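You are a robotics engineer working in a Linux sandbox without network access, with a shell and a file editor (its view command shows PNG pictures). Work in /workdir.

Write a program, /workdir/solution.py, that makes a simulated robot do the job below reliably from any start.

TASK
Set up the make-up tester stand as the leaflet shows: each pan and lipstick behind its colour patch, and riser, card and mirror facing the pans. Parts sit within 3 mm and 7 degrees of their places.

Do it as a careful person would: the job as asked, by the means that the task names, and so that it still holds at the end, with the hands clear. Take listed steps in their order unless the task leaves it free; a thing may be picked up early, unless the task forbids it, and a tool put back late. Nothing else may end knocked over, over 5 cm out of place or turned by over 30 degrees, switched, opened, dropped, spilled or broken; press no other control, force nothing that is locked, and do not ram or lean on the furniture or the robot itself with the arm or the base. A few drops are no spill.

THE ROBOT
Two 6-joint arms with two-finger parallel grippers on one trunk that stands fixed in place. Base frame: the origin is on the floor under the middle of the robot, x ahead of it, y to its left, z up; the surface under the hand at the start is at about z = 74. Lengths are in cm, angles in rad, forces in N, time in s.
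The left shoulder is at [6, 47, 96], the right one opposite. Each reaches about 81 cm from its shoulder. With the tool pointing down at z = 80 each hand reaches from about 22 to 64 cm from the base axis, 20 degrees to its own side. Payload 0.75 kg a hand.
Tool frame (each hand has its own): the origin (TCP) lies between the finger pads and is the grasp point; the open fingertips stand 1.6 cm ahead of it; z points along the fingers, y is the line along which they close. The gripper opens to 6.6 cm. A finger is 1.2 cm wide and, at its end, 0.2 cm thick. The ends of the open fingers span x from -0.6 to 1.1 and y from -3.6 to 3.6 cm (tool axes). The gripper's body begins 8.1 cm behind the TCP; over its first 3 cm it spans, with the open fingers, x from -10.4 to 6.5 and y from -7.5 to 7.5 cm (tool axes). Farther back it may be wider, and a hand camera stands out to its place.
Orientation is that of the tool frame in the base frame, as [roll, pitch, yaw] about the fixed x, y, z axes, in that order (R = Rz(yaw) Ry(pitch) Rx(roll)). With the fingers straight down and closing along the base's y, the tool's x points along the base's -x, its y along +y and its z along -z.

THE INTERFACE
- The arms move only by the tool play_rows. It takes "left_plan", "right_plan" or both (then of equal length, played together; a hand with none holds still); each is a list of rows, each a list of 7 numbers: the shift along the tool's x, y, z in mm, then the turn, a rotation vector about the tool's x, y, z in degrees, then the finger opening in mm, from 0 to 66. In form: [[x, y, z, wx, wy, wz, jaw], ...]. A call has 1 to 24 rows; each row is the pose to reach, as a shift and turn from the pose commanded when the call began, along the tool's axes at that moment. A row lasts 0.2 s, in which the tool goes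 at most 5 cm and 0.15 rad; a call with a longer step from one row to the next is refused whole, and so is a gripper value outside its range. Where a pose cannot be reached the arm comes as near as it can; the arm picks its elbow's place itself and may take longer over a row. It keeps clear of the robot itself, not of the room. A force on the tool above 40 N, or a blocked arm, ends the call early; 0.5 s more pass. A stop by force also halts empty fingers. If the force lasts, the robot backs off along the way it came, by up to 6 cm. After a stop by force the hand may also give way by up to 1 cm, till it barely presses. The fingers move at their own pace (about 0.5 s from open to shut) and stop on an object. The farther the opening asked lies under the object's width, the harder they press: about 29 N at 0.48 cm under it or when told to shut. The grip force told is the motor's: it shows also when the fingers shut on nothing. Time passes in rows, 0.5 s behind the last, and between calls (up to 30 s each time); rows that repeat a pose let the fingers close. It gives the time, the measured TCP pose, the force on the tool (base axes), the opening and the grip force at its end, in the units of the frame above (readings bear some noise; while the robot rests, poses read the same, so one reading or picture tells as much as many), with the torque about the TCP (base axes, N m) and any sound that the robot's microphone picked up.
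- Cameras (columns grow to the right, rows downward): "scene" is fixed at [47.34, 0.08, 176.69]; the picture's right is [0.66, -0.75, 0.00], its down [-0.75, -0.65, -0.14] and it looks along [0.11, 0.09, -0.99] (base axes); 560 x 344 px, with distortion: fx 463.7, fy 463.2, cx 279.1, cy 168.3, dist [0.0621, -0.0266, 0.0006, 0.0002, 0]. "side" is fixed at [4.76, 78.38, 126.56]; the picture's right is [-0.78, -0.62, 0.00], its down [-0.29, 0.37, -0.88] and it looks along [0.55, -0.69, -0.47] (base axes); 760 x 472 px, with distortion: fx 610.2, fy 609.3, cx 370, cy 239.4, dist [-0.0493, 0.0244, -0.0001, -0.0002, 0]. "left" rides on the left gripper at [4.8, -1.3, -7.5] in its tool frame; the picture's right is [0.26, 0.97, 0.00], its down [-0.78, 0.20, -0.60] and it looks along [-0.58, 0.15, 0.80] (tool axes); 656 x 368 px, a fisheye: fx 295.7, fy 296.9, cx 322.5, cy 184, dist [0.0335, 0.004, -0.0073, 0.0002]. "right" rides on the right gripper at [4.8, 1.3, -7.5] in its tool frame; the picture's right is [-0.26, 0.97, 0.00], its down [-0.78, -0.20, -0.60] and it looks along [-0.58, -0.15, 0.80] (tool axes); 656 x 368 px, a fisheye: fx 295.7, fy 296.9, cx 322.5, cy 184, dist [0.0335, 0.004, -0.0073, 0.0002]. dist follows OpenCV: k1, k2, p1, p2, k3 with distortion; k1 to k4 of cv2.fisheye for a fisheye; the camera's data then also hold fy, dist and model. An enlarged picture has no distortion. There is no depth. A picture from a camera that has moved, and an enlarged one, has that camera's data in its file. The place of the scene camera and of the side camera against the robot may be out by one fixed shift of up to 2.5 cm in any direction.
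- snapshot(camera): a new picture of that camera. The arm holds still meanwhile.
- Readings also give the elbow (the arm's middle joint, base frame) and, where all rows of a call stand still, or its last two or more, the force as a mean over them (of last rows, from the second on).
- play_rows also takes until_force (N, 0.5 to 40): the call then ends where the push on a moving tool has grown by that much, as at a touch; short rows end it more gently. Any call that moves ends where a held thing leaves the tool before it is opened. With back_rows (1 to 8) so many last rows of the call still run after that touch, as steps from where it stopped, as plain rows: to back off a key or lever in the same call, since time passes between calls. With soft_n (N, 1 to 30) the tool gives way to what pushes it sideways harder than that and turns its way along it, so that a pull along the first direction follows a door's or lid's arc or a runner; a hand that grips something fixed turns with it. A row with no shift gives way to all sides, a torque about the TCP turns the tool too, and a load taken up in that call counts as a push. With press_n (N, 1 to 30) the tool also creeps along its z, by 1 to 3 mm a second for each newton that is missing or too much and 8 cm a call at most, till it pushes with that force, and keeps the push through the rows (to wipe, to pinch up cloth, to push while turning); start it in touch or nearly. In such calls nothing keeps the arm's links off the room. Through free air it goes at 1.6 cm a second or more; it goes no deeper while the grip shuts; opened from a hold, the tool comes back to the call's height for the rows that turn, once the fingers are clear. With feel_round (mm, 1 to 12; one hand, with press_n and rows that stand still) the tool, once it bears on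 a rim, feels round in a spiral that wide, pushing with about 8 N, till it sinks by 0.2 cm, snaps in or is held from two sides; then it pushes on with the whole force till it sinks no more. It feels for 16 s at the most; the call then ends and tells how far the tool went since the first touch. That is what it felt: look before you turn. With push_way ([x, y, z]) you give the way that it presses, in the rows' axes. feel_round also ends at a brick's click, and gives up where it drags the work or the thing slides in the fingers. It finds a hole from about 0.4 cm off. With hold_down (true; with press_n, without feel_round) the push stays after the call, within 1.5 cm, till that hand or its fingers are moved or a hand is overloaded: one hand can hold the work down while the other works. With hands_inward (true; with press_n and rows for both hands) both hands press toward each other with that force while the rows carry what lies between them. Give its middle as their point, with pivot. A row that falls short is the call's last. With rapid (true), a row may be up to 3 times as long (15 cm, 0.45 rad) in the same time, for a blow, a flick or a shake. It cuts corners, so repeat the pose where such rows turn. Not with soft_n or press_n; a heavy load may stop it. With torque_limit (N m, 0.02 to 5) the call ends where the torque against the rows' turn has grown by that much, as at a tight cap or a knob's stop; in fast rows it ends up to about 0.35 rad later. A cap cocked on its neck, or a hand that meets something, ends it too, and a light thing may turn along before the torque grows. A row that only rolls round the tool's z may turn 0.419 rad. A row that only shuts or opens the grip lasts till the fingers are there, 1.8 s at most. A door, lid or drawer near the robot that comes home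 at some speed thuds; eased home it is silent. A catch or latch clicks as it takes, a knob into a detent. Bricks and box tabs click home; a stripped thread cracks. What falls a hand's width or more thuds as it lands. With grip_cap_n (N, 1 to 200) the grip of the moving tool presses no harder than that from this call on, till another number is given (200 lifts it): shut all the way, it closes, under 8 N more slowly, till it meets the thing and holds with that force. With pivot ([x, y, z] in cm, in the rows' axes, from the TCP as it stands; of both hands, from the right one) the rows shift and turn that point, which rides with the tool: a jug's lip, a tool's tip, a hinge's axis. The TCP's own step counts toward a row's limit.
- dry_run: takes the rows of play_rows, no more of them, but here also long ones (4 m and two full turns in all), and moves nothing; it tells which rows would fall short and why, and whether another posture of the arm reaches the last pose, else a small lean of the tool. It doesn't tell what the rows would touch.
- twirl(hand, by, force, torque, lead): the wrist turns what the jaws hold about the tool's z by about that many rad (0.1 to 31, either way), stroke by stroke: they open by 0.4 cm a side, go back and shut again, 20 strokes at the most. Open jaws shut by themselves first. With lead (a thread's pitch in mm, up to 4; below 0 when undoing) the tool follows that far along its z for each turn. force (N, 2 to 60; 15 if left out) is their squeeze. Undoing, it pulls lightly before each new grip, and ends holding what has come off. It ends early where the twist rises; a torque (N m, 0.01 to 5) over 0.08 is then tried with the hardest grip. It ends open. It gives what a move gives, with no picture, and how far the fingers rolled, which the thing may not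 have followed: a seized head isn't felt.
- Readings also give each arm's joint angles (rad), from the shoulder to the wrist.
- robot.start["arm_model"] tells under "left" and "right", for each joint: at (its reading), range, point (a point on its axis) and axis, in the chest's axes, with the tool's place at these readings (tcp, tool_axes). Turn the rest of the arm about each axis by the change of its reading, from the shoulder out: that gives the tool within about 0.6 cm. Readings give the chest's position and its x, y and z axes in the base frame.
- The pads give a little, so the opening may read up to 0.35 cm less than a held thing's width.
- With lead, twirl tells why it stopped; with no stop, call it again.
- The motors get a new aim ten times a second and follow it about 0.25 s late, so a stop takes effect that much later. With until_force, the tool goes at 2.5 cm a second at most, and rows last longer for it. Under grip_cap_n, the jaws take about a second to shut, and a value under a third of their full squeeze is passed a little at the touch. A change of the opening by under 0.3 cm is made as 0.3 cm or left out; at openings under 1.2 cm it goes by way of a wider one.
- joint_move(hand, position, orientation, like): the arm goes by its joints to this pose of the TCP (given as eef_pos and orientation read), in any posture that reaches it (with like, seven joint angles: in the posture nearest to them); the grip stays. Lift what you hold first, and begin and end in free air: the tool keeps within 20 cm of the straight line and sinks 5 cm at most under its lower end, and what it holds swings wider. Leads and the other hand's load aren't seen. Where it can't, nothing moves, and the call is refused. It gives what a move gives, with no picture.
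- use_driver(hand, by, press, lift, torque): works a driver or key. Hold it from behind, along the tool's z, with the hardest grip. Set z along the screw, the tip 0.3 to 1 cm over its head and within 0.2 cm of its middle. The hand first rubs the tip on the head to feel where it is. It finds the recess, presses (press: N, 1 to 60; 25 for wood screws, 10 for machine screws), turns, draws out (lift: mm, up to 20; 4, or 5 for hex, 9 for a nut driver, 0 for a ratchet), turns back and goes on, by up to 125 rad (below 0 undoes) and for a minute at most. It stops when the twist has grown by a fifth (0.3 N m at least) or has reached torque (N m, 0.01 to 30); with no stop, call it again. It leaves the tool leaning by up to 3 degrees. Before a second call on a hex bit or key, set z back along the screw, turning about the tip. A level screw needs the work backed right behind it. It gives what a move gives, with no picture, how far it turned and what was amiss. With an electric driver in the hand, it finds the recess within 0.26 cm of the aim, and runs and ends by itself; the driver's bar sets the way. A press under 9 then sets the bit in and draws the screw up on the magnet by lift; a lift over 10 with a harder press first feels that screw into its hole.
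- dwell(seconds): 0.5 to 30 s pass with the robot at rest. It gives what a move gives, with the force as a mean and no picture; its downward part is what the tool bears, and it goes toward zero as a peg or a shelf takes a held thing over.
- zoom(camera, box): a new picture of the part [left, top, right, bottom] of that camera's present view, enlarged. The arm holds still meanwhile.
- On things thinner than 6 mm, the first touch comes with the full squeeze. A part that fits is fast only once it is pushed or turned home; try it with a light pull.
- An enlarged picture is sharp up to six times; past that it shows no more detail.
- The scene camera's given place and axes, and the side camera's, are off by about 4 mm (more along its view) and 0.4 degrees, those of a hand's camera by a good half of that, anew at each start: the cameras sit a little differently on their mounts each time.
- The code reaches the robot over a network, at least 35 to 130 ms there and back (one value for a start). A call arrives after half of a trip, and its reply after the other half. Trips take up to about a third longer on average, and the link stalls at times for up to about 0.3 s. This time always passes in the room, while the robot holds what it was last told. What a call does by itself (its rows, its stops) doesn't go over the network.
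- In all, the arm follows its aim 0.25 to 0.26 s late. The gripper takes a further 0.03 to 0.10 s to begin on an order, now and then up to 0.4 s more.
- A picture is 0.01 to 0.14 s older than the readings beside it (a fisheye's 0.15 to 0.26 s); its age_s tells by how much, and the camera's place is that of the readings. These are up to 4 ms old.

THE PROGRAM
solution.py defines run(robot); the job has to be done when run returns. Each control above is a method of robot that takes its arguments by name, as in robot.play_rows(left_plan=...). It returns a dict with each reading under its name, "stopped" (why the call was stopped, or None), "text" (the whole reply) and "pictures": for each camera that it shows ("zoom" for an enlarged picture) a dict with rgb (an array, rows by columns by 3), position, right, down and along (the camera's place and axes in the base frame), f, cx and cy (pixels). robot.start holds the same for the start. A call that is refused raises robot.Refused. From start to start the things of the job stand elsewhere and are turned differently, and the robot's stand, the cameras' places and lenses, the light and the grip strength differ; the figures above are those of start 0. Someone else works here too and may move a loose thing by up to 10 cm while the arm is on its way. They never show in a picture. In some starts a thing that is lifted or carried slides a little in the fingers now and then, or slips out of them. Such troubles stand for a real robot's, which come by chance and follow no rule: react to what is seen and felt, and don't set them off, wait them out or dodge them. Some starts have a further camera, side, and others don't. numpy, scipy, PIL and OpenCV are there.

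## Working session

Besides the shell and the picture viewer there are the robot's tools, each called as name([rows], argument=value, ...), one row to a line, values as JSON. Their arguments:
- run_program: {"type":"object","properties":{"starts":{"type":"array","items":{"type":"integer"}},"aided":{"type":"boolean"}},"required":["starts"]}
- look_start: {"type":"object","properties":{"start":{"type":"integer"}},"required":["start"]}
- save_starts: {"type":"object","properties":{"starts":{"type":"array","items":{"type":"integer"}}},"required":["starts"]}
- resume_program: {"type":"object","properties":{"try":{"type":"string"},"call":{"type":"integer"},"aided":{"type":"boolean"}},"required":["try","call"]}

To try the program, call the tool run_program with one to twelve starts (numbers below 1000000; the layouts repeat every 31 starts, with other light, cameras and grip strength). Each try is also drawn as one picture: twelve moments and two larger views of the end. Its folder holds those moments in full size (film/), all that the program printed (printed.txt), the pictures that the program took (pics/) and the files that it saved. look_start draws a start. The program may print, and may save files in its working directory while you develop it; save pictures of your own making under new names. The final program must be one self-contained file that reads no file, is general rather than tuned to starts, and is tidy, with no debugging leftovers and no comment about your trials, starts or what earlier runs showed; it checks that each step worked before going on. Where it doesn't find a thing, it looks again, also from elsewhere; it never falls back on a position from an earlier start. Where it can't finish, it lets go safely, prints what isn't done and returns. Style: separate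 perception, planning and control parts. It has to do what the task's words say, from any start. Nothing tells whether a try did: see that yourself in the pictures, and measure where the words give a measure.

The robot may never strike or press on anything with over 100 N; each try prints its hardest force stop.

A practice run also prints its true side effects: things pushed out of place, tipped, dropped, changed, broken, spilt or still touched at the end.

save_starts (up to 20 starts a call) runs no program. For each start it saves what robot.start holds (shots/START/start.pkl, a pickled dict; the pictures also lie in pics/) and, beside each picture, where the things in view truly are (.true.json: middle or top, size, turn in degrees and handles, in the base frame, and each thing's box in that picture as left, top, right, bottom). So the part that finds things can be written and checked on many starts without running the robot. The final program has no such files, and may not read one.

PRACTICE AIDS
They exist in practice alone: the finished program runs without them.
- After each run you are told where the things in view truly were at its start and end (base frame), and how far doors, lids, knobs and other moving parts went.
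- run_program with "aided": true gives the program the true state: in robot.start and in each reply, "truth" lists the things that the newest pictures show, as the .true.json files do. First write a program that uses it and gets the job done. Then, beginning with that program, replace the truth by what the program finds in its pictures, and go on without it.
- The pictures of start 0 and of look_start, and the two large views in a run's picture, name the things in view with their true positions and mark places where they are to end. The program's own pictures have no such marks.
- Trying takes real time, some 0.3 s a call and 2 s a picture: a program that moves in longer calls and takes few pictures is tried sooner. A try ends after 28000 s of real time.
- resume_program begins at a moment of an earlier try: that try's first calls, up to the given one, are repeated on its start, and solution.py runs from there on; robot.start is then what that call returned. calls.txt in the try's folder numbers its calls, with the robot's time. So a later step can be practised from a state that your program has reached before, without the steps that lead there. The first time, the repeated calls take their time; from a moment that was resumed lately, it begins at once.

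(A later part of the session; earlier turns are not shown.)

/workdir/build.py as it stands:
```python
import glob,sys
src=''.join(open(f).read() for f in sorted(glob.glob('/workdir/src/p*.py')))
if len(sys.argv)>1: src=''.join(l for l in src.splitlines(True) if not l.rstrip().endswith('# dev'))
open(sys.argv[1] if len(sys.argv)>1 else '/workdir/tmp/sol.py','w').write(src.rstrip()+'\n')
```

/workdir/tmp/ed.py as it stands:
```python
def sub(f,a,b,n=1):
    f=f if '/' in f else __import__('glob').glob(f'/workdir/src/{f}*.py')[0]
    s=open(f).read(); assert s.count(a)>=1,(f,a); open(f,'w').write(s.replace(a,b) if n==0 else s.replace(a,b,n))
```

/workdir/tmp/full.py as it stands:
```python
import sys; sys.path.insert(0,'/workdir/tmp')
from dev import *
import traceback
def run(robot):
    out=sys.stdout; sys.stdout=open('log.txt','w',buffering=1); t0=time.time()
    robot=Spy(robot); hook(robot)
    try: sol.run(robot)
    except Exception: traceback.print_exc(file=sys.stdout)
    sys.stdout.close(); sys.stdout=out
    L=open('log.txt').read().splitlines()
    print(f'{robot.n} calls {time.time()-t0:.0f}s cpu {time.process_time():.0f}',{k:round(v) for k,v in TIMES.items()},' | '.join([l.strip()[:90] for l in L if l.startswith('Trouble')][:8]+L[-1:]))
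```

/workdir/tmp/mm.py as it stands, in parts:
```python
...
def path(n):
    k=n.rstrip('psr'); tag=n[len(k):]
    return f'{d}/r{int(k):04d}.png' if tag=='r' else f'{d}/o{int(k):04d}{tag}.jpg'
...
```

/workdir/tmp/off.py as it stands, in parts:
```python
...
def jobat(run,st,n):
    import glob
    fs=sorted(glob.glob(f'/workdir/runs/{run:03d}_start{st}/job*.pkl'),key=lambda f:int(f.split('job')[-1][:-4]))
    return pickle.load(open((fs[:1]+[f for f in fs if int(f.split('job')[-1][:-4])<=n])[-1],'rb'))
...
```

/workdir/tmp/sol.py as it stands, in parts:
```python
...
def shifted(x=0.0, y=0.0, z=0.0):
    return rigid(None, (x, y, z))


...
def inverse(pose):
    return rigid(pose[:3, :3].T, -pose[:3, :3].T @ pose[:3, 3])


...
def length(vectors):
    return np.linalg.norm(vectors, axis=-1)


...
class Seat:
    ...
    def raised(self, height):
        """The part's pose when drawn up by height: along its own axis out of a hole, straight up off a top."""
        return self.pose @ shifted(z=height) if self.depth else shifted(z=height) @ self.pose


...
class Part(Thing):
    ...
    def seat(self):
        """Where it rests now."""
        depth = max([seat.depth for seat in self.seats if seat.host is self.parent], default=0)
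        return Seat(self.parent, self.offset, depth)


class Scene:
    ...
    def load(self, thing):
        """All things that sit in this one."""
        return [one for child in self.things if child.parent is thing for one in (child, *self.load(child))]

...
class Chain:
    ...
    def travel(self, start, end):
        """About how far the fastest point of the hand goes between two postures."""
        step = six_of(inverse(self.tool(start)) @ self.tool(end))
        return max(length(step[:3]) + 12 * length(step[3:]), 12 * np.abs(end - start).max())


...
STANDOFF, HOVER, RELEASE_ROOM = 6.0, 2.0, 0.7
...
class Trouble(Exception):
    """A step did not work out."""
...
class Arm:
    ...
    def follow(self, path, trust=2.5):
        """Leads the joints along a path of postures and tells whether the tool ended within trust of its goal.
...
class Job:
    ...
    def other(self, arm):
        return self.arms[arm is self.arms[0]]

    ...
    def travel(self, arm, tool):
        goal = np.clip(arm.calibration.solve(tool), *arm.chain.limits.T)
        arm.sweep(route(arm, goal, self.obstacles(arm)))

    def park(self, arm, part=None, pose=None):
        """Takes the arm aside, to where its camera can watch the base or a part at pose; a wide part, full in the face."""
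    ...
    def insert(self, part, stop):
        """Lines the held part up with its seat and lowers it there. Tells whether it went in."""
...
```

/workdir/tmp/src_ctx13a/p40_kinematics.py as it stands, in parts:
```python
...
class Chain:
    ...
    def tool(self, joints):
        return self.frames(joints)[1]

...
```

run_program(starts=[135,137,138,136])

```text
start 135: the program ran to its end; ended at 558 s after 133 calls; force stops 0; side effects: ts riser is still touched; picture: runs/040_start135/film.png
truly, at the start (base frame, cm): white tester base middle [49.8, 12.5, 76.1], turned -99.0 degrees; black lipstick riser middle [34.6, 14.5, 75.4], turned -83.0 degrees; blue eyeshadow pan middle [34.1, 30.2, 74.7], turned -82.0 degrees; grey eyeshadow pan middle [35.2, 38.5, 74.7], turned -86.0 degrees; brown eyeshadow pan middle [45.7, 32.7, 74.7], turned -51.0 degrees; pink eyeshadow pan middle [53.4, 43.3, 74.7], turned -62.0 degrees; orange eyeshadow pan middle [53.1, 30.3, 74.7], turned -95.0 degrees; green eyeshadow pan middle [38.7, 30.0, 74.7], turned -90.0 degrees; gold eyeshadow pan middle [58.8, 29.4, 74.7], turned -91.0 degrees; purple eyeshadow pan middle [58.0, 36.2, 74.7], turned -108.0 degrees; orange tester lipstick middle [36.1, 3.0, 77.7], turned -112.0 degrees; purple tester lipstick middle [35.5, -8.2, 77.7], turned -125.0 degrees; red tester lipstick middle [40.0, -8.4, 77.7], turned -97.0 degrees; pink tester lipstick middle [34.1, -1.8, 77.7], turned 154.0 degrees; big blusher brush middle [53.7, -9.5, 80.9], turned -107.0 degrees; slim eyeshadow brush middle [52.3, -13.8, 80.7], turned -107.0 degrees
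truly, at the end (base frame, cm): white tester base middle [47.1, 12.0, 76.1], turned -106.0 degrees; black lipstick riser middle [45.9, 20.3, 110.4], turned 145.0 degrees; blue eyeshadow pan middle [34.1, 30.2, 74.7], turned -82.0 degrees; grey eyeshadow pan middle [35.2, 38.5, 74.7], turned -86.0 degrees; brown eyeshadow pan middle [45.7, 32.7, 74.7], turned -51.0 degrees; pink eyeshadow pan middle [53.4, 43.3, 74.7], turned -62.0 degrees; orange eyeshadow pan middle [53.1, 30.3, 74.7], turned -95.0 degrees; green eyeshadow pan middle [38.7, 30.0, 74.7], turned -90.0 degrees; gold eyeshadow pan middle [58.8, 29.4, 74.7], turned -91.0 degrees; purple eyeshadow pan middle [58.0, 36.2, 74.7], turned -108.0 degrees; orange tester lipstick middle [34.9, 3.2, 77.7], turned -97.0 degrees; purple tester lipstick middle [35.5, -8.2, 77.7], turned -125.0 degrees; red tester lipstick middle [40.0, -8.4, 77.7], turned -97.0 degrees; pink tester lipstick middle [34.1, -1.8, 77.7], turned 154.0 degrees; big blusher brush middle [53.7, -9.5, 80.9], turned -107.0 degrees; slim eyeshadow brush middle [52.3, -13.8, 80.7], turned -107.0 degrees
133 calls 891s Trouble: the riser is held back to front. | Trouble: the riser did not go in. | Trouble: the riser did not go in. | Trouble: the riser did not go in. | sol.Trouble: the base has been moved

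start 137: the program ran to its end; ended at 507 s after 112 calls; force stops 0; side effects: ts card is still touched; picture: runs/040_start137/film.png
truly, at the start (base frame, cm): white tester base middle [51.6, 15.3, 76.1], turned -91.0 degrees; black lipstick riser middle [38.4, 17.5, 75.4], turned -80.0 degrees; blue eyeshadow pan middle [34.5, 32.3, 74.7], turned -95.0 degrees; grey eyeshadow pan middle [36.4, 42.7, 74.7], turned -107.0 degrees; brown eyeshadow pan middle [39.9, 33.2, 74.7], turned -63.0 degrees; pink eyeshadow pan middle [41.7, 42.5, 74.7], turned -100.0 degrees; orange eyeshadow pan middle [46.4, 32.6, 74.7], turned -123.0 degrees; green eyeshadow pan middle [46.9, 40.6, 74.7], turned -72.0 degrees; gold eyeshadow pan middle [55.1, 30.9, 74.7], turned -87.0 degrees; purple eyeshadow pan middle [57.6, 35.7, 74.7], turned -86.0 degrees; orange tester lipstick middle [36.4, -1.6, 77.7], turned -113.0 degrees; purple tester lipstick middle [38.1, -8.5, 77.7], turned 152.0 degrees; red tester lipstick middle [42.3, -4.9, 77.7], turned -84.0 degrees; pink tester lipstick middle [37.6, -13.3, 77.7], turned 93.0 degrees; big blusher brush middle [49.5, -8.8, 80.9], turned -92.0 degrees; slim eyeshadow brush middle [49.3, -13.3, 80.7], turned -92.0 degrees
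truly, at the end (base frame, cm): white tester base middle [51.6, 15.3, 76.1], turned -91.0 degrees; black lipstick riser middle [38.4, 17.5, 75.4], turned -80.0 degrees; blue eyeshadow pan middle [34.5, 32.3, 74.7], turned -95.0 degrees; grey eyeshadow pan middle [36.4, 42.7, 74.7], turned -107.0 degrees; brown eyeshadow pan middle [39.9, 33.2, 74.7], turned -63.0 degrees; pink eyeshadow pan middle [41.7, 42.5, 74.7], turned -100.0 degrees; orange eyeshadow pan middle [46.4, 32.6, 74.7], turned -123.0 degrees; green eyeshadow pan middle [46.9, 40.6, 74.7], turned -72.0 degrees; gold eyeshadow pan middle [55.1, 30.9, 74.7], turned -87.0 degrees; purple eyeshadow pan middle [57.6, 35.7, 74.7], turned -86.0 degrees; orange tester lipstick middle [36.4, -1.6, 77.7], turned -113.0 degrees; purple tester lipstick middle [38.1, -8.5, 77.7], turned 152.0 degrees; red tester lipstick middle [42.3, -4.9, 77.7], turned -84.0 degrees; pink tester lipstick middle [37.6, -13.3, 77.7], turned 93.0 degrees; big blusher brush middle [49.5, -8.8, 80.9], turned -92.0 degrees; slim eyeshadow brush middle [49.3, -13.3, 80.7], turned -92.0 degrees
112 calls 822s Trouble: the card is held back to front. | Trouble: the card is not where it was. | Trouble: the card is not where it was. | Trouble: the card is not where it was. | Trouble: the card is not where it was. | Trouble: the card is not where it was. | Trouble: the card is not where it was. | Trouble: the card is not where it was. | undone ['card']

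start 138: the program ran to its end; ended at 222 s after 72 calls; force stops 0; side effects: none; picture: runs/040_start138/film.png
truly, at the start (base frame, cm): white tester base middle [48.9, 19.1, 76.1], turned -92.0 degrees; black lipstick riser middle [35.4, 19.0, 75.4], turned -95.0 degrees; blue eyeshadow pan middle [34.2, 33.6, 74.7], turned -81.0 degrees; grey eyeshadow pan middle [38.4, 47.2, 74.7], turned 50.0 degrees; brown eyeshadow pan middle [46.0, 36.5, 74.7], turned -48.0 degrees; pink eyeshadow pan middle [39.1, 41.2, 74.7], turned -118.0 degrees; orange eyeshadow pan middle [51.4, 35.3, 74.7], turned -102.0 degrees; green eyeshadow pan middle [47.9, 44.0, 74.7], turned -171.0 degrees; gold eyeshadow pan middle [56.7, 37.5, 74.7], turned -108.0 degrees; purple eyeshadow pan middle [57.1, 45.0, 74.7], turned -114.0 degrees; orange tester lipstick middle [37.3, 2.4, 77.7], turned -114.0 degrees; purple tester lipstick middle [41.6, -12.9, 77.7], turned -120.0 degrees; red tester lipstick middle [43.4, 1.4, 77.7], turned -94.0 degrees; pink tester lipstick middle [41.9, -4.1, 77.7], turned -91.0 degrees; big blusher brush middle [50.9, -0.9, 80.9], turned -76.0 degrees; slim eyeshadow brush middle [52.0, -5.3, 80.7], turned -76.0 degrees
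truly, at the end (base frame, cm): white tester base middle [48.9, 19.1, 76.1], turned -92.0 degrees; black lipstick riser middle [35.4, 19.0, 75.4], turned -95.0 degrees; blue eyeshadow pan middle [34.2, 33.6, 74.7], turned -81.0 degrees; grey eyeshadow pan middle [38.4, 47.2, 74.7], turned 50.0 degrees; brown eyeshadow pan middle [46.0, 36.5, 74.7], turned -48.0 degrees; pink eyeshadow pan middle [39.1, 41.2, 74.7], turned -118.0 degrees; orange eyeshadow pan middle [51.4, 35.3, 74.7], turned -102.0 degrees; green eyeshadow pan middle [47.9, 44.0, 74.7], turned -171.0 degrees; gold eyeshadow pan middle [56.7, 37.5, 74.7], turned -108.0 degrees; purple eyeshadow pan middle [57.1, 45.0, 74.7], turned -114.0 degrees; orange tester lipstick middle [37.3, 2.4, 77.7], turned -114.0 degrees; purple tester lipstick middle [41.6, -12.9, 77.7], turned -120.0 degrees; red tester lipstick middle [43.4, 1.4, 77.7], turned -94.0 degrees; pink tester lipstick middle [41.9, -4.1, 77.7], turned -91.0 degrees; big blusher brush middle [50.9, -0.9, 80.9], turned -76.0 degrees; slim eyeshadow brush middle [51.9, -5.3, 80.7], turned -76.0 degrees
72 calls 399s Trouble: the mirror is not where it was. | undone []

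start 136: the program ran to its end; ended at 183 s after 55 calls; force stops 0; side effects: none; picture: runs/040_start136/film.png
truly, at the start (base frame, cm): white tester base middle [50.1, 14.3, 76.1], turned -95.0 degrees; black lipstick riser middle [34.0, 17.5, 75.4], turned -86.0 degrees; blue eyeshadow pan middle [34.8, 31.3, 74.7], turned -70.0 degrees; grey eyeshadow pan middle [38.5, 39.9, 74.7], turned -177.0 degrees; brown eyeshadow pan middle [43.7, 32.2, 74.7], turned -100.0 degrees; pink eyeshadow pan middle [45.4, 38.0, 74.7], turned -73.0 degrees; orange eyeshadow pan middle [52.4, 30.4, 74.7], turned 54.0 degrees; green eyeshadow pan middle [51.7, 39.8, 74.7], turned -66.0 degrees; gold eyeshadow pan middle [57.7, 30.9, 74.7], turned -102.0 degrees; purple eyeshadow pan middle [57.4, 39.5, 74.7], turned -93.0 degrees; orange tester lipstick middle [36.0, -6.3, 77.7], turned -96.0 degrees; purple tester lipstick middle [39.6, -2.8, 77.7], turned -91.0 degrees; red tester lipstick middle [52.0, -2.7, 77.7], turned -115.0 degrees; pink tester lipstick middle [40.6, -12.1, 77.7], turned -97.0 degrees; big blusher brush middle [52.2, -10.3, 80.9], turned -106.0 degrees; slim eyeshadow brush middle [50.9, -14.6, 80.7], turned -106.0 degrees
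truly, at the end (base frame, cm): white tester base middle [50.1, 14.3, 76.1], turned -95.0 degrees; black lipstick riser middle [54.0, 17.4, 77.0], turned -95.0 degrees; blue eyeshadow pan middle [34.8, 31.3, 74.7], turned -70.0 degrees; grey eyeshadow pan middle [38.5, 39.9, 74.7], turned -177.0 degrees; brown eyeshadow pan middle [43.7, 32.2, 74.7], turned -100.0 degrees; pink eyeshadow pan middle [45.4, 38.0, 74.7], turned -73.0 degrees; orange eyeshadow pan middle [52.4, 30.4, 74.7], turned 54.0 degrees; green eyeshadow pan middle [51.7, 39.8, 74.7], turned -66.0 degrees; gold eyeshadow pan middle [57.7, 30.9, 74.7], turned -102.0 degrees; purple eyeshadow pan middle [57.4, 39.5, 74.7], turned -93.0 degrees; orange tester lipstick middle [36.0, -6.3, 77.7], turned -96.0 degrees; purple tester lipstick middle [39.6, -2.8, 77.7], turned -91.0 degrees; red tester lipstick middle [52.0, -2.7, 77.7], turned -115.0 degrees; pink tester lipstick middle [40.6, -12.1, 77.7], turned -97.0 degrees; big blusher brush middle [52.2, -10.3, 80.9], turned -106.0 degrees; slim eyeshadow brush middle [50.9, -14.6, 80.7], turned -106.0 degrees
55 calls 322s undone []
```

```bash
cd /workdir && sed -n '/== riser/,$p' runs/040_start135/log.txt | cut -c1-160 | head -48; echo; sed -n '/== card/,$p' runs/040_start137/log.txt | cut -c1-160 | head -48
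```

```text
== riser call 19
  look 22 l 0.26cm 0.4d base:0.5/0.9/769 3.5s
FLIPPED riser
riser cost 0.44 [('left', 10, 0.0, 3.4), ('left', 10, 0.0, 3.4)] 2
  look 25 l 0.26cm 0.2d base:1.0/1.0/218 0.5s
  look 27 l 0.06cm 0.1d base:0.9/0.0/109 0.3s
  look 36 l 0.42cm 0.3d base:0.9/0.8/217 0.8s
  look 37 r 0.24cm 0.5d base:1.0/0.9/201 0.8s
  part [36, 37] 0.55/0.86/353 [0.02 0.01 0.  ] [-0.1  0.   0. ]
Trouble: the riser is held back to front.
riser cost 0.45 [('left', 10, 0, 3.4), ('left', 10, 0, 3.4)] 2
  look 39 l 0.09cm 0.2d base:0.0/0.8/143 orangeL:0.0/0.0/35 1.7s
  part [39] 0.98/0.94/127 [-0.26 -0.01 -0.05] [ 0.1 -0.2  1.3]
   sunk [ 0.    0.   -0.12] [5.8  0.31 1.58] [-1.9  0.4  1.8]
  look 45 l 0.00cm 0.0d base:0.0/0.6/253 2.5s
  part [45] 0.95/0.94/128 [-0.02 -0.01 -0.02] [ 0.2 -0.7  0.9]
   sunk [ 0.    0.   -0.12] [ 6.39 -0.23  3.21] [-3.7  1.7  1.9]
  look 51 l 0.00cm 0.0d base:0.0/0.5/245 1.8s
  part [51] 0.89/0.93/129 [-0.16 -0.01  0.05] [0.3 4.8 0.5]
   sunk [ 0.    0.   -0.12] [ 6.74 -0.44  3.82] [-4.   1.9  1.6]
  look 57 l 0.00cm 0.0d base:0.0/0.4/285 foot:0.6/0.1/35 2.5s
  part [57] 0.88/0.92/129 [-0.   -0.01  0.  ] [0.2 0.2 0.4]
   sunk [ 0.    0.   -0.12] [ 6.59 -0.64  4.17] [-3.8  2.1  2.2]
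  look 63 l 0.00cm 0.0d base:0.0/0.4/291 redL:0.6/0.2/45 1.9s
  part [63] 0.88/0.92/130 [ 0.01 -0.01 -0.  ] [0.2 0.  0.4]
Trouble: the riser did not go in.
riser cost 0.48 [('left', 6, 0, 3.4), ('left', 6, 0, 3.4)] 2
  look 67 l 0.00cm 0.0d base:0.0/0.7/507 0.7s
  part [67] 0.15/0.50/130 [ 0.02 -0.03 -0.01] [ 0.1 -0.1  0.1]
   sunk [ 0.    0.   -0.12] [ 3.12  2.27 17.31] [ 4.5 -2.6  1.1]
  look 74 l 0.00cm 0.0d base:0.0/0.9/363 greyP:0.0/0.0/47 0.8s
  part [74] 0.00/0.54/130 [-0.01 -0.    0.01] [-0.   0.1  0. ]
   sunk [ 0.    0.   -0.12] [ 3.13  2.18 17.35] [ 4.5 -2.8  1.1]
  look 81 l 0.00cm 0.0d base:0.0/0.9/364 greyP:0.0/0.1/45 1.2s
  part [81] 0.00/0.50/130 [-0.02  0.    0.02] [-0.   0.4 -0. ]
   sunk [ 0.    0.   -0.12] [ 3.01  2.2  17.35] [ 4.4 -2.7  1.1]
  look 88 l 0.00cm 0.0d base:0.0/0.9/365 greyP:0.1/1.0/41 1.1s
  part [88] 0.00/0.48/130 [-0.01  0.    0.01] [-0.   0.3  0. ]
   sunk [ 0.    0.   -0.12] [ 3.06  2.12 17.31] [ 4.5 -2.6  0.8]
  look 96 l 0.00cm 0.0d base:0.0/0.9/365 greyP:0.0/1.0/42 1.4s
  part [96] 0.00/0.54/130 [-0.01 -0.    0.02] [0.  0.3 0. ]
Trouble: the riser did not go in.
riser cost 0.45 [('left', 6, 0, 3.4), ('left', 6, 0, 3.4)] 2
  look 100 l 0.00cm 0.0d base:0.1/0.8/268 holder:0.0/0.0/170 mirror:0.0/0.0/285 big brush:0.0/0.2/156 slim brush:0.0/0.2/164 2.0s
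  found 100  1.4s
  part [100] 0.02/0.65/129 [-0.    0.01  0.01] [-0.1  0.1 -0. ]
   sunk [ 0.    0.   -0.12] [ 2.06  1.68 16.45] [-3.7  2.7  0.6]
  look 107 l 0.00cm 0.0d base:0.0/0.6/220 foot:0.0/0.0/62 purpleL:0.0/0.2/86 1.4s

== card call 19
FLIPPED card
card cost 4.63 [('right', 0, -14, 0.3), ('left', 30, 0.0, 0.3)] 3
  look 21 r 0.35cm 0.3d base:0.5/0.9/730 slim brush:0.3/0.2/123 1.6s
  look 23 r 0.07cm 0.1d base:0.5/0.9/675 slim brush:0.0/0.1/60 1.3s
  look 32 l 0.31cm 1.2d base:1.0/0.8/150 mirror:0.2/0.8/33 0.8s
  part [32] 0.62/0.42/159 [-0.23 -0.01 -0.14] [ 0.2 -0.5 -0.3]
  look 35 l 0.17cm 0.5d base:0.6/0.9/814 mirror:0.4/0.4/174 2.6s
  part [35] 0.89/0.65/44 [ 0.   -0.05  0.  ] [0.1 0.  0.3]
  look 37 l 0.04cm 0.0d base:0.6/0.9/602 mirror:0.4/0.3/81 slim brush:0.3/0.1/50 2.7s
  part [37] 0.76/0.48/49 [0. 0. 0.] [-0.  0.  0.]
  look 48 l 0.32cm 0.2d base:0.9/0.9/498 1.8s
  look 49 r 0.23cm 0.6d base:0.6/0.9/188 0.5s
  part [48, 49] 0.08/0.48/529 [-0.74 -0.1  -0.22] [-0.6  3.  -0.1]
Trouble: the card is held back to front.
card cost 100.0 None None
  look 55 r 0.24cm 0.2d base:0.8/0.9/820 1.0s
  part [55] 0.21/1.00/66 [-0.31  0.28 -0.01] [-0.2  0.1  0. ]
Trouble: the card is not where it was.
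card cost 100.0 None None
  look 61 r 0.03cm 0.1d base:0.8/0.9/837 0.8s
  part [61] 0.15/1.00/103 [-0.36  0.3  -0.52] [ 0.  -0.  -0.1]
Trouble: the card is not where it was.
card cost 100.0 None None
  look 67 r 0.02cm 0.1d base:0.8/0.9/838 0.9s
  part [67] 0.09/1.00/103 [-0.19  0.01 -0.04] [-0.  -0.2 -0. ]
Trouble: the card is not where it was.
card cost 100.0 None None
  look 73 r 0.02cm 0.0d base:0.8/0.9/837 1.1s
  part [73] 0.15/1.00/88 [-0.38  0.09 -0.16] [-0. -0. -0.]
Trouble: the card is not where it was.
card cost 100.0 None None
  look 79 r 0.01cm 0.1d base:0.8/0.9/839 1.2s
  part [79] 0.14/1.00/103 [-0.31  0.27 -0.47] [ 0.  -0.1 -0. ]
Trouble: the card is not where it was.
card cost 100.0 None None
  look 85 r 0.01cm 0.0d base:0.8/0.9/829 1.1s
  part [85] 0.11/1.00/105 [-0.22  0.32  0.02] [-0.2 -0.1  0.1]
Trouble: the card is not where it was.
card cost 100.0 None None
  look 91 r 0.02cm 0.1d base:0.8/0.9/851 1.0s
  part [91] 0.15/1.00/102 [-0.33  0.2  -0.49] [ 0.  -0.1 -0. ]
Trouble: the card is not where it was.
card cost 100.0 None None
  look 97 r 0.01cm 0.1d base:0.8/0.9/832 1.1s
  part [97] 0.12/1.00/105 [-0.29  0.12 -0.04] [-0.1 -0.3  0. ]
Trouble: the card is not where it was.
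card cost 100.0 None None
```

```bash
cd /workdir && cat > tmp/t3.py <<'EOF'
import sys,glob; sys.path.insert(0,'/workdir/tmp')
from off import *
np.set_printoptions(suppress=True,linewidth=200)
job=jobat(40,135,20); a=job.arms[0]; print(a.chain.limits.T.round(2))
for m in load('/workdir/runs/040_start135/moves.pkl'):
    if 30<=m['n']<=70 and m['arm']=='left': print(m['n'],m['rows'],'goal',m['goal'].round(2),a.chain.tool(m['goal'])[:3,3].round(1),'end',m['end'].round(2),a.chain.tool(m['end'])[:3,3].round(1),m['ok'])
EOF
python3 tmp/t3.py; python3 tmp/raw.py 40 135 36 37 39 45 57 67; cat src/p40_kinematics.py
```

```text
[[-2.95 -1.78  0.5  -2.95  0.15 -2.95]
 [ 2.95  1.18  3.01  2.95  2.1   2.95]]
31 3 goal [ 0.91  0.64  1.59 -0.15  1.07  2.59] [34.8 14.4 78.7] end [ 0.91  0.65  1.59 -0.15  1.07  2.59] [34.7 14.5 78.2] True
32 26 goal [ 0.55  0.91  0.96  0.12  1.22 -1.3 ] [53.5 15.2 80.9] end [ 0.55  0.91  0.96  0.13  1.22 -1.29] [53.5 15.2 80.9] True
38 9 goal [ 0.76  0.52  1.8   0.16  0.74 -1.16] [36.5 15.3 78.8] end [ 0.67  0.58  1.65  0.13  0.81 -1.19] [42.1 16.3 79.6] False
40 7 goal [ 0.75  0.55  1.81  0.17  0.7  -1.2 ] [36.4 15.5 77.3] end [ 0.67  0.61  1.65  0.15  0.79 -1.23] [41.8 16.1 78.6] False
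41 7 goal [ 0.75  0.56  1.81  0.17  0.69 -1.2 ] [36.4 15.5 77. ] end [ 0.67  0.61  1.65  0.15  0.78 -1.23] [41.9 16.1 78.2] False
42 24 goal [ 0.75  0.57  1.81  0.18  0.68 -1.21] [36.4 15.5 76.5] end [ 0.67  0.61  1.65  0.15  0.77 -1.23] [42.1 16.  78.2] False
44 2 goal [ 0.67  0.62  1.65  0.15  0.77 -1.23] [42.1 16.  78.2] end [ 0.63  0.65  1.48  0.14  0.87 -1.24] [46.  15.1 80.5] False
46 11 goal [ 0.75  0.55  1.82  0.19  0.69 -1.21] [36.4 15.5 77.3] end [ 0.66  0.56  1.65  0.16  0.78 -1.24] [42.5 15.7 80.6] False
47 8 goal [ 0.75  0.56  1.82  0.19  0.68 -1.22] [36.4 15.5 77. ] end [ 0.66  0.56  1.66  0.17  0.77 -1.24] [42.4 15.6 80.4] False
48 30 goal [ 0.75  0.57  1.82  0.2   0.67 -1.22] [36.4 15.5 76.5] end [ 0.66  0.58  1.66  0.17  0.76 -1.24] [42.6 15.6 79.8] False
50 3 goal [ 0.66  0.61  1.66  0.18  0.72 -1.26] [42.6 15.6 78.1] end [ 0.63  0.65  1.5   0.17  0.82 -1.26] [46.2 14.9 80.3] False
52 12 goal [ 0.78  0.56  1.77  0.07  0.75 -1.08] [36.5 15.5 77.4] end [ 0.69  0.58  1.61  0.04  0.83 -1.14] [43.  16.  80.7] False
53 9 goal [ 0.78  0.57  1.77  0.07  0.74 -1.08] [36.5 15.5 77. ] end [ 0.69  0.57  1.6   0.05  0.83 -1.13] [43.  15.4 81.2] False
54 33 goal [ 0.78  0.58  1.77  0.07  0.73 -1.08] [36.4 15.5 76.6] end [ 0.69  0.59  1.6   0.05  0.83 -1.12] [43.  15.4 80.5] False
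56 3 goal [ 0.69  0.63  1.61  0.06  0.77 -1.13] [43.  15.3 78.2] end [ 0.65  0.67  1.43  0.05  0.88 -1.16] [47.2 14.5 81.1] False
58 12 goal [ 0.78  0.57  1.77  0.06  0.75 -1.07] [36.5 15.5 77.4] end [ 0.69  0.58  1.59  0.04  0.85 -1.11] [42.9 15.4 81.2] False
59 9 goal [ 0.78  0.57  1.77  0.06  0.74 -1.07] [36.5 15.5 77. ] end [ 0.7   0.58  1.6   0.05  0.84 -1.11] [42.8 15.2 81.1] False
60 32 goal [ 0.78  0.59  1.77  0.07  0.73 -1.08] [36.4 15.5 76.6] end [ 0.7   0.58  1.59  0.05  0.84 -1.1 ] [42.9 15.2 80.8] False
62 4 goal [ 0.7   0.64  1.6   0.06  0.78 -1.11] [42.8 15.1 78.2] end [ 0.65  0.67  1.42  0.05  0.89 -1.13] [47.2 14.5 81. ] False
64 40 goal [ 0.89  0.67  1.52 -0.12  1.04  2.38] [36.8 12.4 78.8] end [ 0.84  0.38  1.44 -0.13  1.34  2.29] [38.2 15.  94.3] False
68 16 goal [ 0.89  0.69  1.52 -0.13  1.01  2.4 ] [36.8 12.4 77.5] end [ 0.82  0.39  1.43 -0.14  1.31  2.33] [39.4 14.8 94.3] False
69 17 goal [ 0.89  0.7   1.52 -0.13  1.    2.4 ] [36.8 12.4 77.2] end [ 0.82  0.39  1.43 -0.14  1.31  2.33] [39.5 14.9 94.3] False
70 66 goal [ 0.89  0.71  1.52 -0.13  0.99  2.4 ] [36.8 12.4 76.7] end [ 0.82  0.39  1.43 -0.14  1.3   2.33] [39.6 15.  94.2] False
# ---------------------------------------------------------------------------
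# Kinematics
# ---------------------------------------------------------------------------

JOINTS = [0, 1, 3, 4, 5, 6]


def about_y(angle):
    cos, sin = math.cos(angle), math.sin(angle)
    return np.array([[cos, 0, sin], [0, 1, 0], [-sin, 0, cos]])


def about_z(angle):
    cos, sin = math.cos(angle), math.sin(angle)
    return np.array([[cos, -sin, 0], [sin, cos, 0], [0, 0, 1]])


class Chain:
    """An arm's links. Its joints are waist, shoulder, elbow, forearm roll, wrist bend and wrist roll."""

    def __init__(self, model, chest):
        at = np.array(model['at'])[JOINTS]
        _, self.shoulder, elbow, _, wrist, _ = np.array(model['point'])[JOINTS] + chest
        self.side = np.sign(model['axis'][0][2])
        ahead, _, up = about_z(self.side * at[0]).T @ (elbow - self.shoulder)
        self.upper, self.crook = math.hypot(ahead, up), math.atan2(ahead, up) - at[1]
        self.forearm, self.hand = length(wrist - elbow), length(np.add(model['tcp'], chest) - wrist)
        self.limits = np.array(model['range'])[JOINTS] + np.outer((0.1, 0.04, 0.1, 0.1, 0.1, 0.1), (1, -1))
        self.limits[2, 0], self.limits[4, 0] = self.crook + 0.3, 0.15

    def frames(self, joints):
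        """The poses of the forearm, at the wrist, and of the tool."""
        waist = about_z(self.side * joints[0])
        forearm = waist @ about_y(joints[1] + joints[2]) @ about_z(self.side * joints[3])
        tool = forearm @ about_y(joints[4]) @ about_z(self.side * joints[5])
        wrist = self.shoulder + self.upper * waist @ about_y(joints[1] + self.crook)[:, 2] + self.forearm * forearm[:, 2]
        return rigid(forearm, wrist), rigid(tool, wrist + self.hand * tool[:, 2])

    def tool(self, joints):
        return self.frames(joints)[1]

    def jacobian(self, joints):
        """The tool's shift and turn, in its own axes, for a step of each joint."""
        back = inverse(self.tool(joints))
        return np.column_stack([six_of(back @ self.tool(joints + 1e-5 * step)) / 1e-5 for step in np.eye(6)])

    def solve(self, pose):
        """The joints that bring the tool to pose, or as near to it as the stretched arm comes."""
        x, y, z = pose[:3, 3] - self.hand * pose[:3, 2] - self.shoulder
        heading = math.atan2(y, x)
        cos = (x * x + y * y + z * z - self.upper ** 2 - self.forearm ** 2) / (2 * self.upper * self.forearm)
        bend = math.acos(min(max(cos, -1), 1))
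        lean = math.atan2(math.hypot(x, y), z) - math.atan2(self.forearm * math.sin(bend),
                                                            self.upper + self.forearm * math.cos(bend))
        wrist = (about_z(heading) @ about_y(lean + bend)).T @ pose[:3, :3]
        return np.array([self.side * heading, lean - self.crook, bend + self.crook,
                         self.side * math.atan2(wrist[1, 2], wrist[0, 2]), math.acos(min(max(wrist[2, 2], -1), 1)),
                         self.side * math.atan2(wrist[2, 1], -wrist[2, 0])])

    def room(self, joints):
        """How far the joints keep within their limits, in rad; below 0 outside them."""
        return min((joints - self.limits[:, 0]).min(), (self.limits[:, 1] - joints).min())

    def travel(self, start, end):
        """About how far the fastest point of the hand goes between two postures."""
        step = six_of(inverse(self.tool(start)) @ self.tool(end))
        return max(length(step[:3]) + 12 * length(step[3:]), 12 * np.abs(end - start).max())
```

View /workdir/runs/040_start135/film.png

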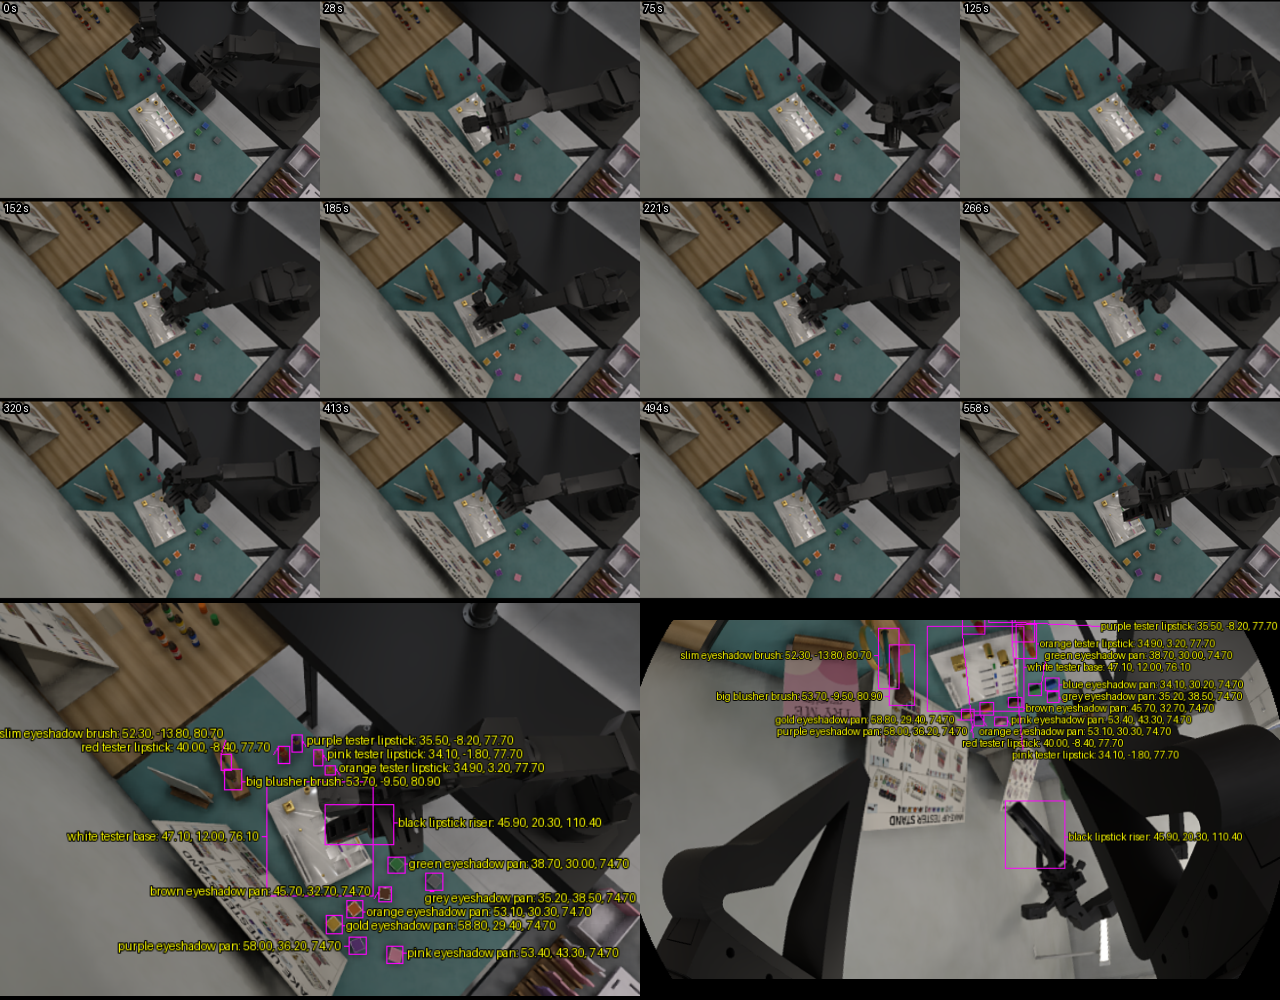

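```bash
cd /workdir && cat > tmp/t3.py <<'EOF'
import sys,glob; sys.path.insert(0,'/workdir/tmp')
from off import *
np.set_printoptions(suppress=True,linewidth=200)
job=jobat(40,135,20); C={a.name:a.chain for a in job.arms}; E=[]
for d in sorted(glob.glob('/workdir/runs/03[0-9]_*')+glob.glob('/workdir/runs/028_*')):
    try: M=load(d+'/moves.pkl')
    except: continue
    for m in M:
        if m.get('trust')==2.5: E.append((round(float(length((C[m['arm']].tool(m['goal'])-C[m['arm']].tool(m['end']))[:3,3])),2),d[-12:],m['n'],m['load']))
E.sort(key=lambda e:-e[0]); print(len(E),np.percentile([e[0] for e in E],[50,90,99,99.9])); print(*E[:25],sep='\n')
EOF
python3 tmp/t3.py
```

```text
4497 [0.25 0.55 1.39 1.89]
(2.02, '032_start103', 11, None)
(2.0, '/028_start82', 11, None)
(2.0, '030_start103', 11, None)
(1.95, '035_start128', 11, None)
(1.9, '/031_start82', 11, None)
(1.88, '039_start136', 3664, None)
(1.87, '035_start120', 10, None)
(1.82, '/032_start82', 11, None)
(1.8, '036_start120', 10, None)
(1.78, '039_start138', 11, None)
(1.77, '/028_start81', 449, None)
(1.74, '031_start103', 11, None)
(1.72, '/036_start98', 11, None)
(1.7, '/030_start98', 11, None)
(1.7, '/038_start80', 11, None)
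(1.61, '/028_start79', 587, None)
(1.6, '039_start139', 11, None)
(1.59, '039_start136', 4460, 'rose lipstick')
(1.58, '/028_start81', 511, None)
(1.58, '/028_start90', 272, None)
(1.58, '039_start134', 11, None)
(1.57, '/028_start80', 11, None)
(1.55, '/028_start79', 323, None)
(1.54, '/028_start88', 250, None)
(1.52, '038_start122', 11, None)
```

```bash
cd /workdir && cat > tmp/e.py <<'EOF'
from ed import sub
sub('p60','''        self.follow(np.column_stack([np.interp(at, marks, column) for column in corners.T]))
''','''        if not self.follow(np.column_stack([np.interp(at, marks, column) for column in corners.T]), 3.2):
            self.follow([self.joints], 0)
            raise Trouble(f'the {self.name} arm met something')
''')
sub('p60','def follow(self, path, trust=2.5):','def follow(self, path, trust):')
sub('p70','''        arm, seat = stop.arm, stop.seat
        self.travel(arm, seat.raised(seat.depth + HOVER) @ inverse(part.offset))
''','''        arm, seat = stop.arm, stop.seat
        self.park(self.other(arm))
        self.travel(arm, seat.raised(seat.depth + HOVER) @ inverse(part.offset))
''')
sub('p70','''        if tool is not None:
            self.travel(arm, shifted(z=HOVER) @ tool)
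''','''        if tool is not None:
            self.park(self.other(arm))
            self.travel(arm, shifted(z=HOVER) @ tool)
''')
EOF
(cd tmp && python3 e.py) && python3 build.py && echo '{"*":{"parts":["riser"],"flip":["riser"]}}' > tmp/short.json; sed -n '/== mirror/,$p' runs/040_start138/log.txt | cut -c1-160 | head -18
```

```text
== mirror call 19
FLIPPED mirror
mirror cost 3.81 [('right', 42, 0.0, 0.8), ('left', 63, 0.0, 0.8)] 3
  look 21 r 0.19cm 0.3d base:1.0/1.0/98 0.9s
  look 23 r 0.05cm 0.2d mirror:0.7/0.2/116 0.7s
  found 23 holder(52.0,-4.2,-76) 3.0s
Trouble: the mirror is not where it was.
  look 28 r 0.14cm 0.2d base:0.8/1.0/472 mirror:0.4/0.1/184 1.9s
mirror cost 1.1 [('right', 30, 0.0, 0.65), ('left', 56, 0.0, 0.8)] 3
  look 30 r 0.15cm 0.3d base:0.6/0.9/479 leaflet:0.4/0.5/106 1.9s
  look 32 r 0.08cm 0.0d base:0.6/0.9/251 1.8s
  look 38 r 0.08cm 0.2d base:0.7/0.9/740 1.7s
  part [38] 0.66/0.72/96 [0.03 0.02 0.07] [ 0.  -0.2  0.3]
  look 40 l 0.39cm 0.8d  0.4s
  part [40] 0.86/0.97/118 [ 0.05 -0.11  0.14] [ 0.2  0.3 -1.2]
  look 42 l 0.07cm 0.1d  0.2s
  part [42] 0.86/0.86/141 [-0.04 -0.02  0.09] [ 0.   0.3 -0.5]
  look 51 l 0.37cm 0.6d base:0.7/1.0/162 1.3s
```

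run_program(starts=[135,140])

```text
start 135: the program ran to its end; ended at 247 s after 86 calls; force stops 0; side effects: none; picture: runs/041_start135/film.png
truly, at the start (base frame, cm): white tester base middle [49.8, 12.5, 76.1], turned -99.0 degrees; black lipstick riser middle [34.6, 14.5, 75.4], turned -83.0 degrees; blue eyeshadow pan middle [34.1, 30.2, 74.7], turned -82.0 degrees; grey eyeshadow pan middle [35.2, 38.5, 74.7], turned -86.0 degrees; brown eyeshadow pan middle [45.7, 32.7, 74.7], turned -51.0 degrees; pink eyeshadow pan middle [53.4, 43.3, 74.7], turned -62.0 degrees; orange eyeshadow pan middle [53.1, 30.3, 74.7], turned -95.0 degrees; green eyeshadow pan middle [38.7, 30.0, 74.7], turned -90.0 degrees; gold eyeshadow pan middle [58.8, 29.4, 74.7], turned -91.0 degrees; purple eyeshadow pan middle [58.0, 36.2, 74.7], turned -108.0 degrees; orange tester lipstick middle [36.1, 3.0, 77.7], turned -112.0 degrees; purple tester lipstick middle [35.5, -8.2, 77.7], turned -125.0 degrees; red tester lipstick middle [40.0, -8.4, 77.7], turned -97.0 degrees; pink tester lipstick middle [34.1, -1.8, 77.7], turned 154.0 degrees; big blusher brush middle [53.7, -9.5, 80.9], turned -107.0 degrees; slim eyeshadow brush middle [52.3, -13.8, 80.7], turned -107.0 degrees
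truly, at the end (base frame, cm): white tester base middle [49.8, 12.5, 76.1], turned -99.0 degrees; black lipstick riser middle [53.8, 15.4, 77.0], turned -99.0 degrees; blue eyeshadow pan middle [34.1, 30.2, 74.7], turned -82.0 degrees; grey eyeshadow pan middle [35.2, 38.5, 74.7], turned -86.0 degrees; brown eyeshadow pan middle [45.7, 32.7, 74.7], turned -51.0 degrees; pink eyeshadow pan middle [53.4, 43.3, 74.7], turned -62.0 degrees; orange eyeshadow pan middle [53.1, 30.3, 74.7], turned -95.0 degrees; green eyeshadow pan middle [38.7, 30.0, 74.7], turned -90.0 degrees; gold eyeshadow pan middle [58.8, 29.4, 74.7], turned -91.0 degrees; purple eyeshadow pan middle [58.0, 36.2, 74.7], turned -108.0 degrees; orange tester lipstick middle [36.1, 3.0, 77.7], turned -112.0 degrees; purple tester lipstick middle [35.5, -8.2, 77.7], turned -125.0 degrees; red tester lipstick middle [40.0, -8.4, 77.7], turned -97.0 degrees; pink tester lipstick middle [34.1, -1.8, 77.7], turned 154.0 degrees; big blusher brush middle [53.7, -9.5, 80.9], turned -107.0 degrees; slim eyeshadow brush middle [52.3, -13.8, 80.7], turned -107.0 degrees
86 calls 319s Trouble: the riser is held back to front. | undone []

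start 140: the program ran to its end; ended at 222 s after 77 calls; force stops 0; side effects: none; picture: runs/041_start140/film.png
truly, at the start (base frame, cm): white tester base middle [56.2, 11.4, 76.1], turned -88.0 degrees; black lipstick riser middle [41.4, 8.6, 75.4], turned 107.0 degrees; blue eyeshadow pan middle [47.4, 27.4, 74.7], turned -90.0 degrees; grey eyeshadow pan middle [53.4, 44.4, 74.7], turned -69.0 degrees; brown eyeshadow pan middle [53.3, 27.3, 74.7], turned -88.0 degrees; pink eyeshadow pan middle [40.9, 28.3, 74.7], turned -116.0 degrees; orange eyeshadow pan middle [52.5, 33.8, 74.7], turned -92.0 degrees; green eyeshadow pan middle [47.0, 33.6, 74.7], turned -80.0 degrees; gold eyeshadow pan middle [59.2, 32.2, 74.7], turned 123.0 degrees; purple eyeshadow pan middle [62.7, 37.5, 74.7], turned -62.0 degrees; orange tester lipstick middle [43.2, -4.8, 77.7], turned -84.0 degrees; purple tester lipstick middle [42.9, -16.7, 77.7], turned -74.0 degrees; red tester lipstick middle [52.1, -6.5, 77.7], turned -87.0 degrees; pink tester lipstick middle [49.1, -14.5, 77.7], turned -84.0 degrees; big blusher brush middle [57.0, -10.2, 80.9], turned -86.0 degrees; slim eyeshadow brush middle [57.3, -14.7, 80.7], turned -86.0 degrees
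truly, at the end (base frame, cm): white tester base middle [56.3, 11.4, 76.1], turned -88.0 degrees; black lipstick riser middle [59.7, 15.1, 77.0], turned -88.0 degrees; blue eyeshadow pan middle [47.4, 27.4, 74.7], turned -90.0 degrees; grey eyeshadow pan middle [53.4, 44.4, 74.7], turned -69.0 degrees; brown eyeshadow pan middle [53.3, 27.3, 74.7], turned -88.0 degrees; pink eyeshadow pan middle [40.9, 28.3, 74.7], turned -116.0 degrees; orange eyeshadow pan middle [52.5, 33.8, 74.7], turned -92.0 degrees; green eyeshadow pan middle [47.0, 33.6, 74.7], turned -80.0 degrees; gold eyeshadow pan middle [59.2, 32.2, 74.7], turned 123.0 degrees; purple eyeshadow pan middle [62.7, 37.5, 74.7], turned -62.0 degrees; orange tester lipstick middle [43.2, -4.8, 77.7], turned -84.0 degrees; purple tester lipstick middle [42.9, -16.7, 77.7], turned -74.0 degrees; red tester lipstick middle [52.1, -6.5, 77.7], turned -87.0 degrees; pink tester lipstick middle [49.1, -14.5, 77.7], turned -84.0 degrees; big blusher brush middle [57.0, -10.2, 80.9], turned -86.0 degrees; slim eyeshadow brush middle [57.3, -14.7, 80.7], turned -86.0 degrees
77 calls 284s Trouble: the riser is held back to front. | undone []
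```

```bash
cd /workdir && cp -r src tmp/src_ctx13b && cp tmp/full.py solution.py && rm -rf runs/039_start136/pics
```

```text
(no output)
```

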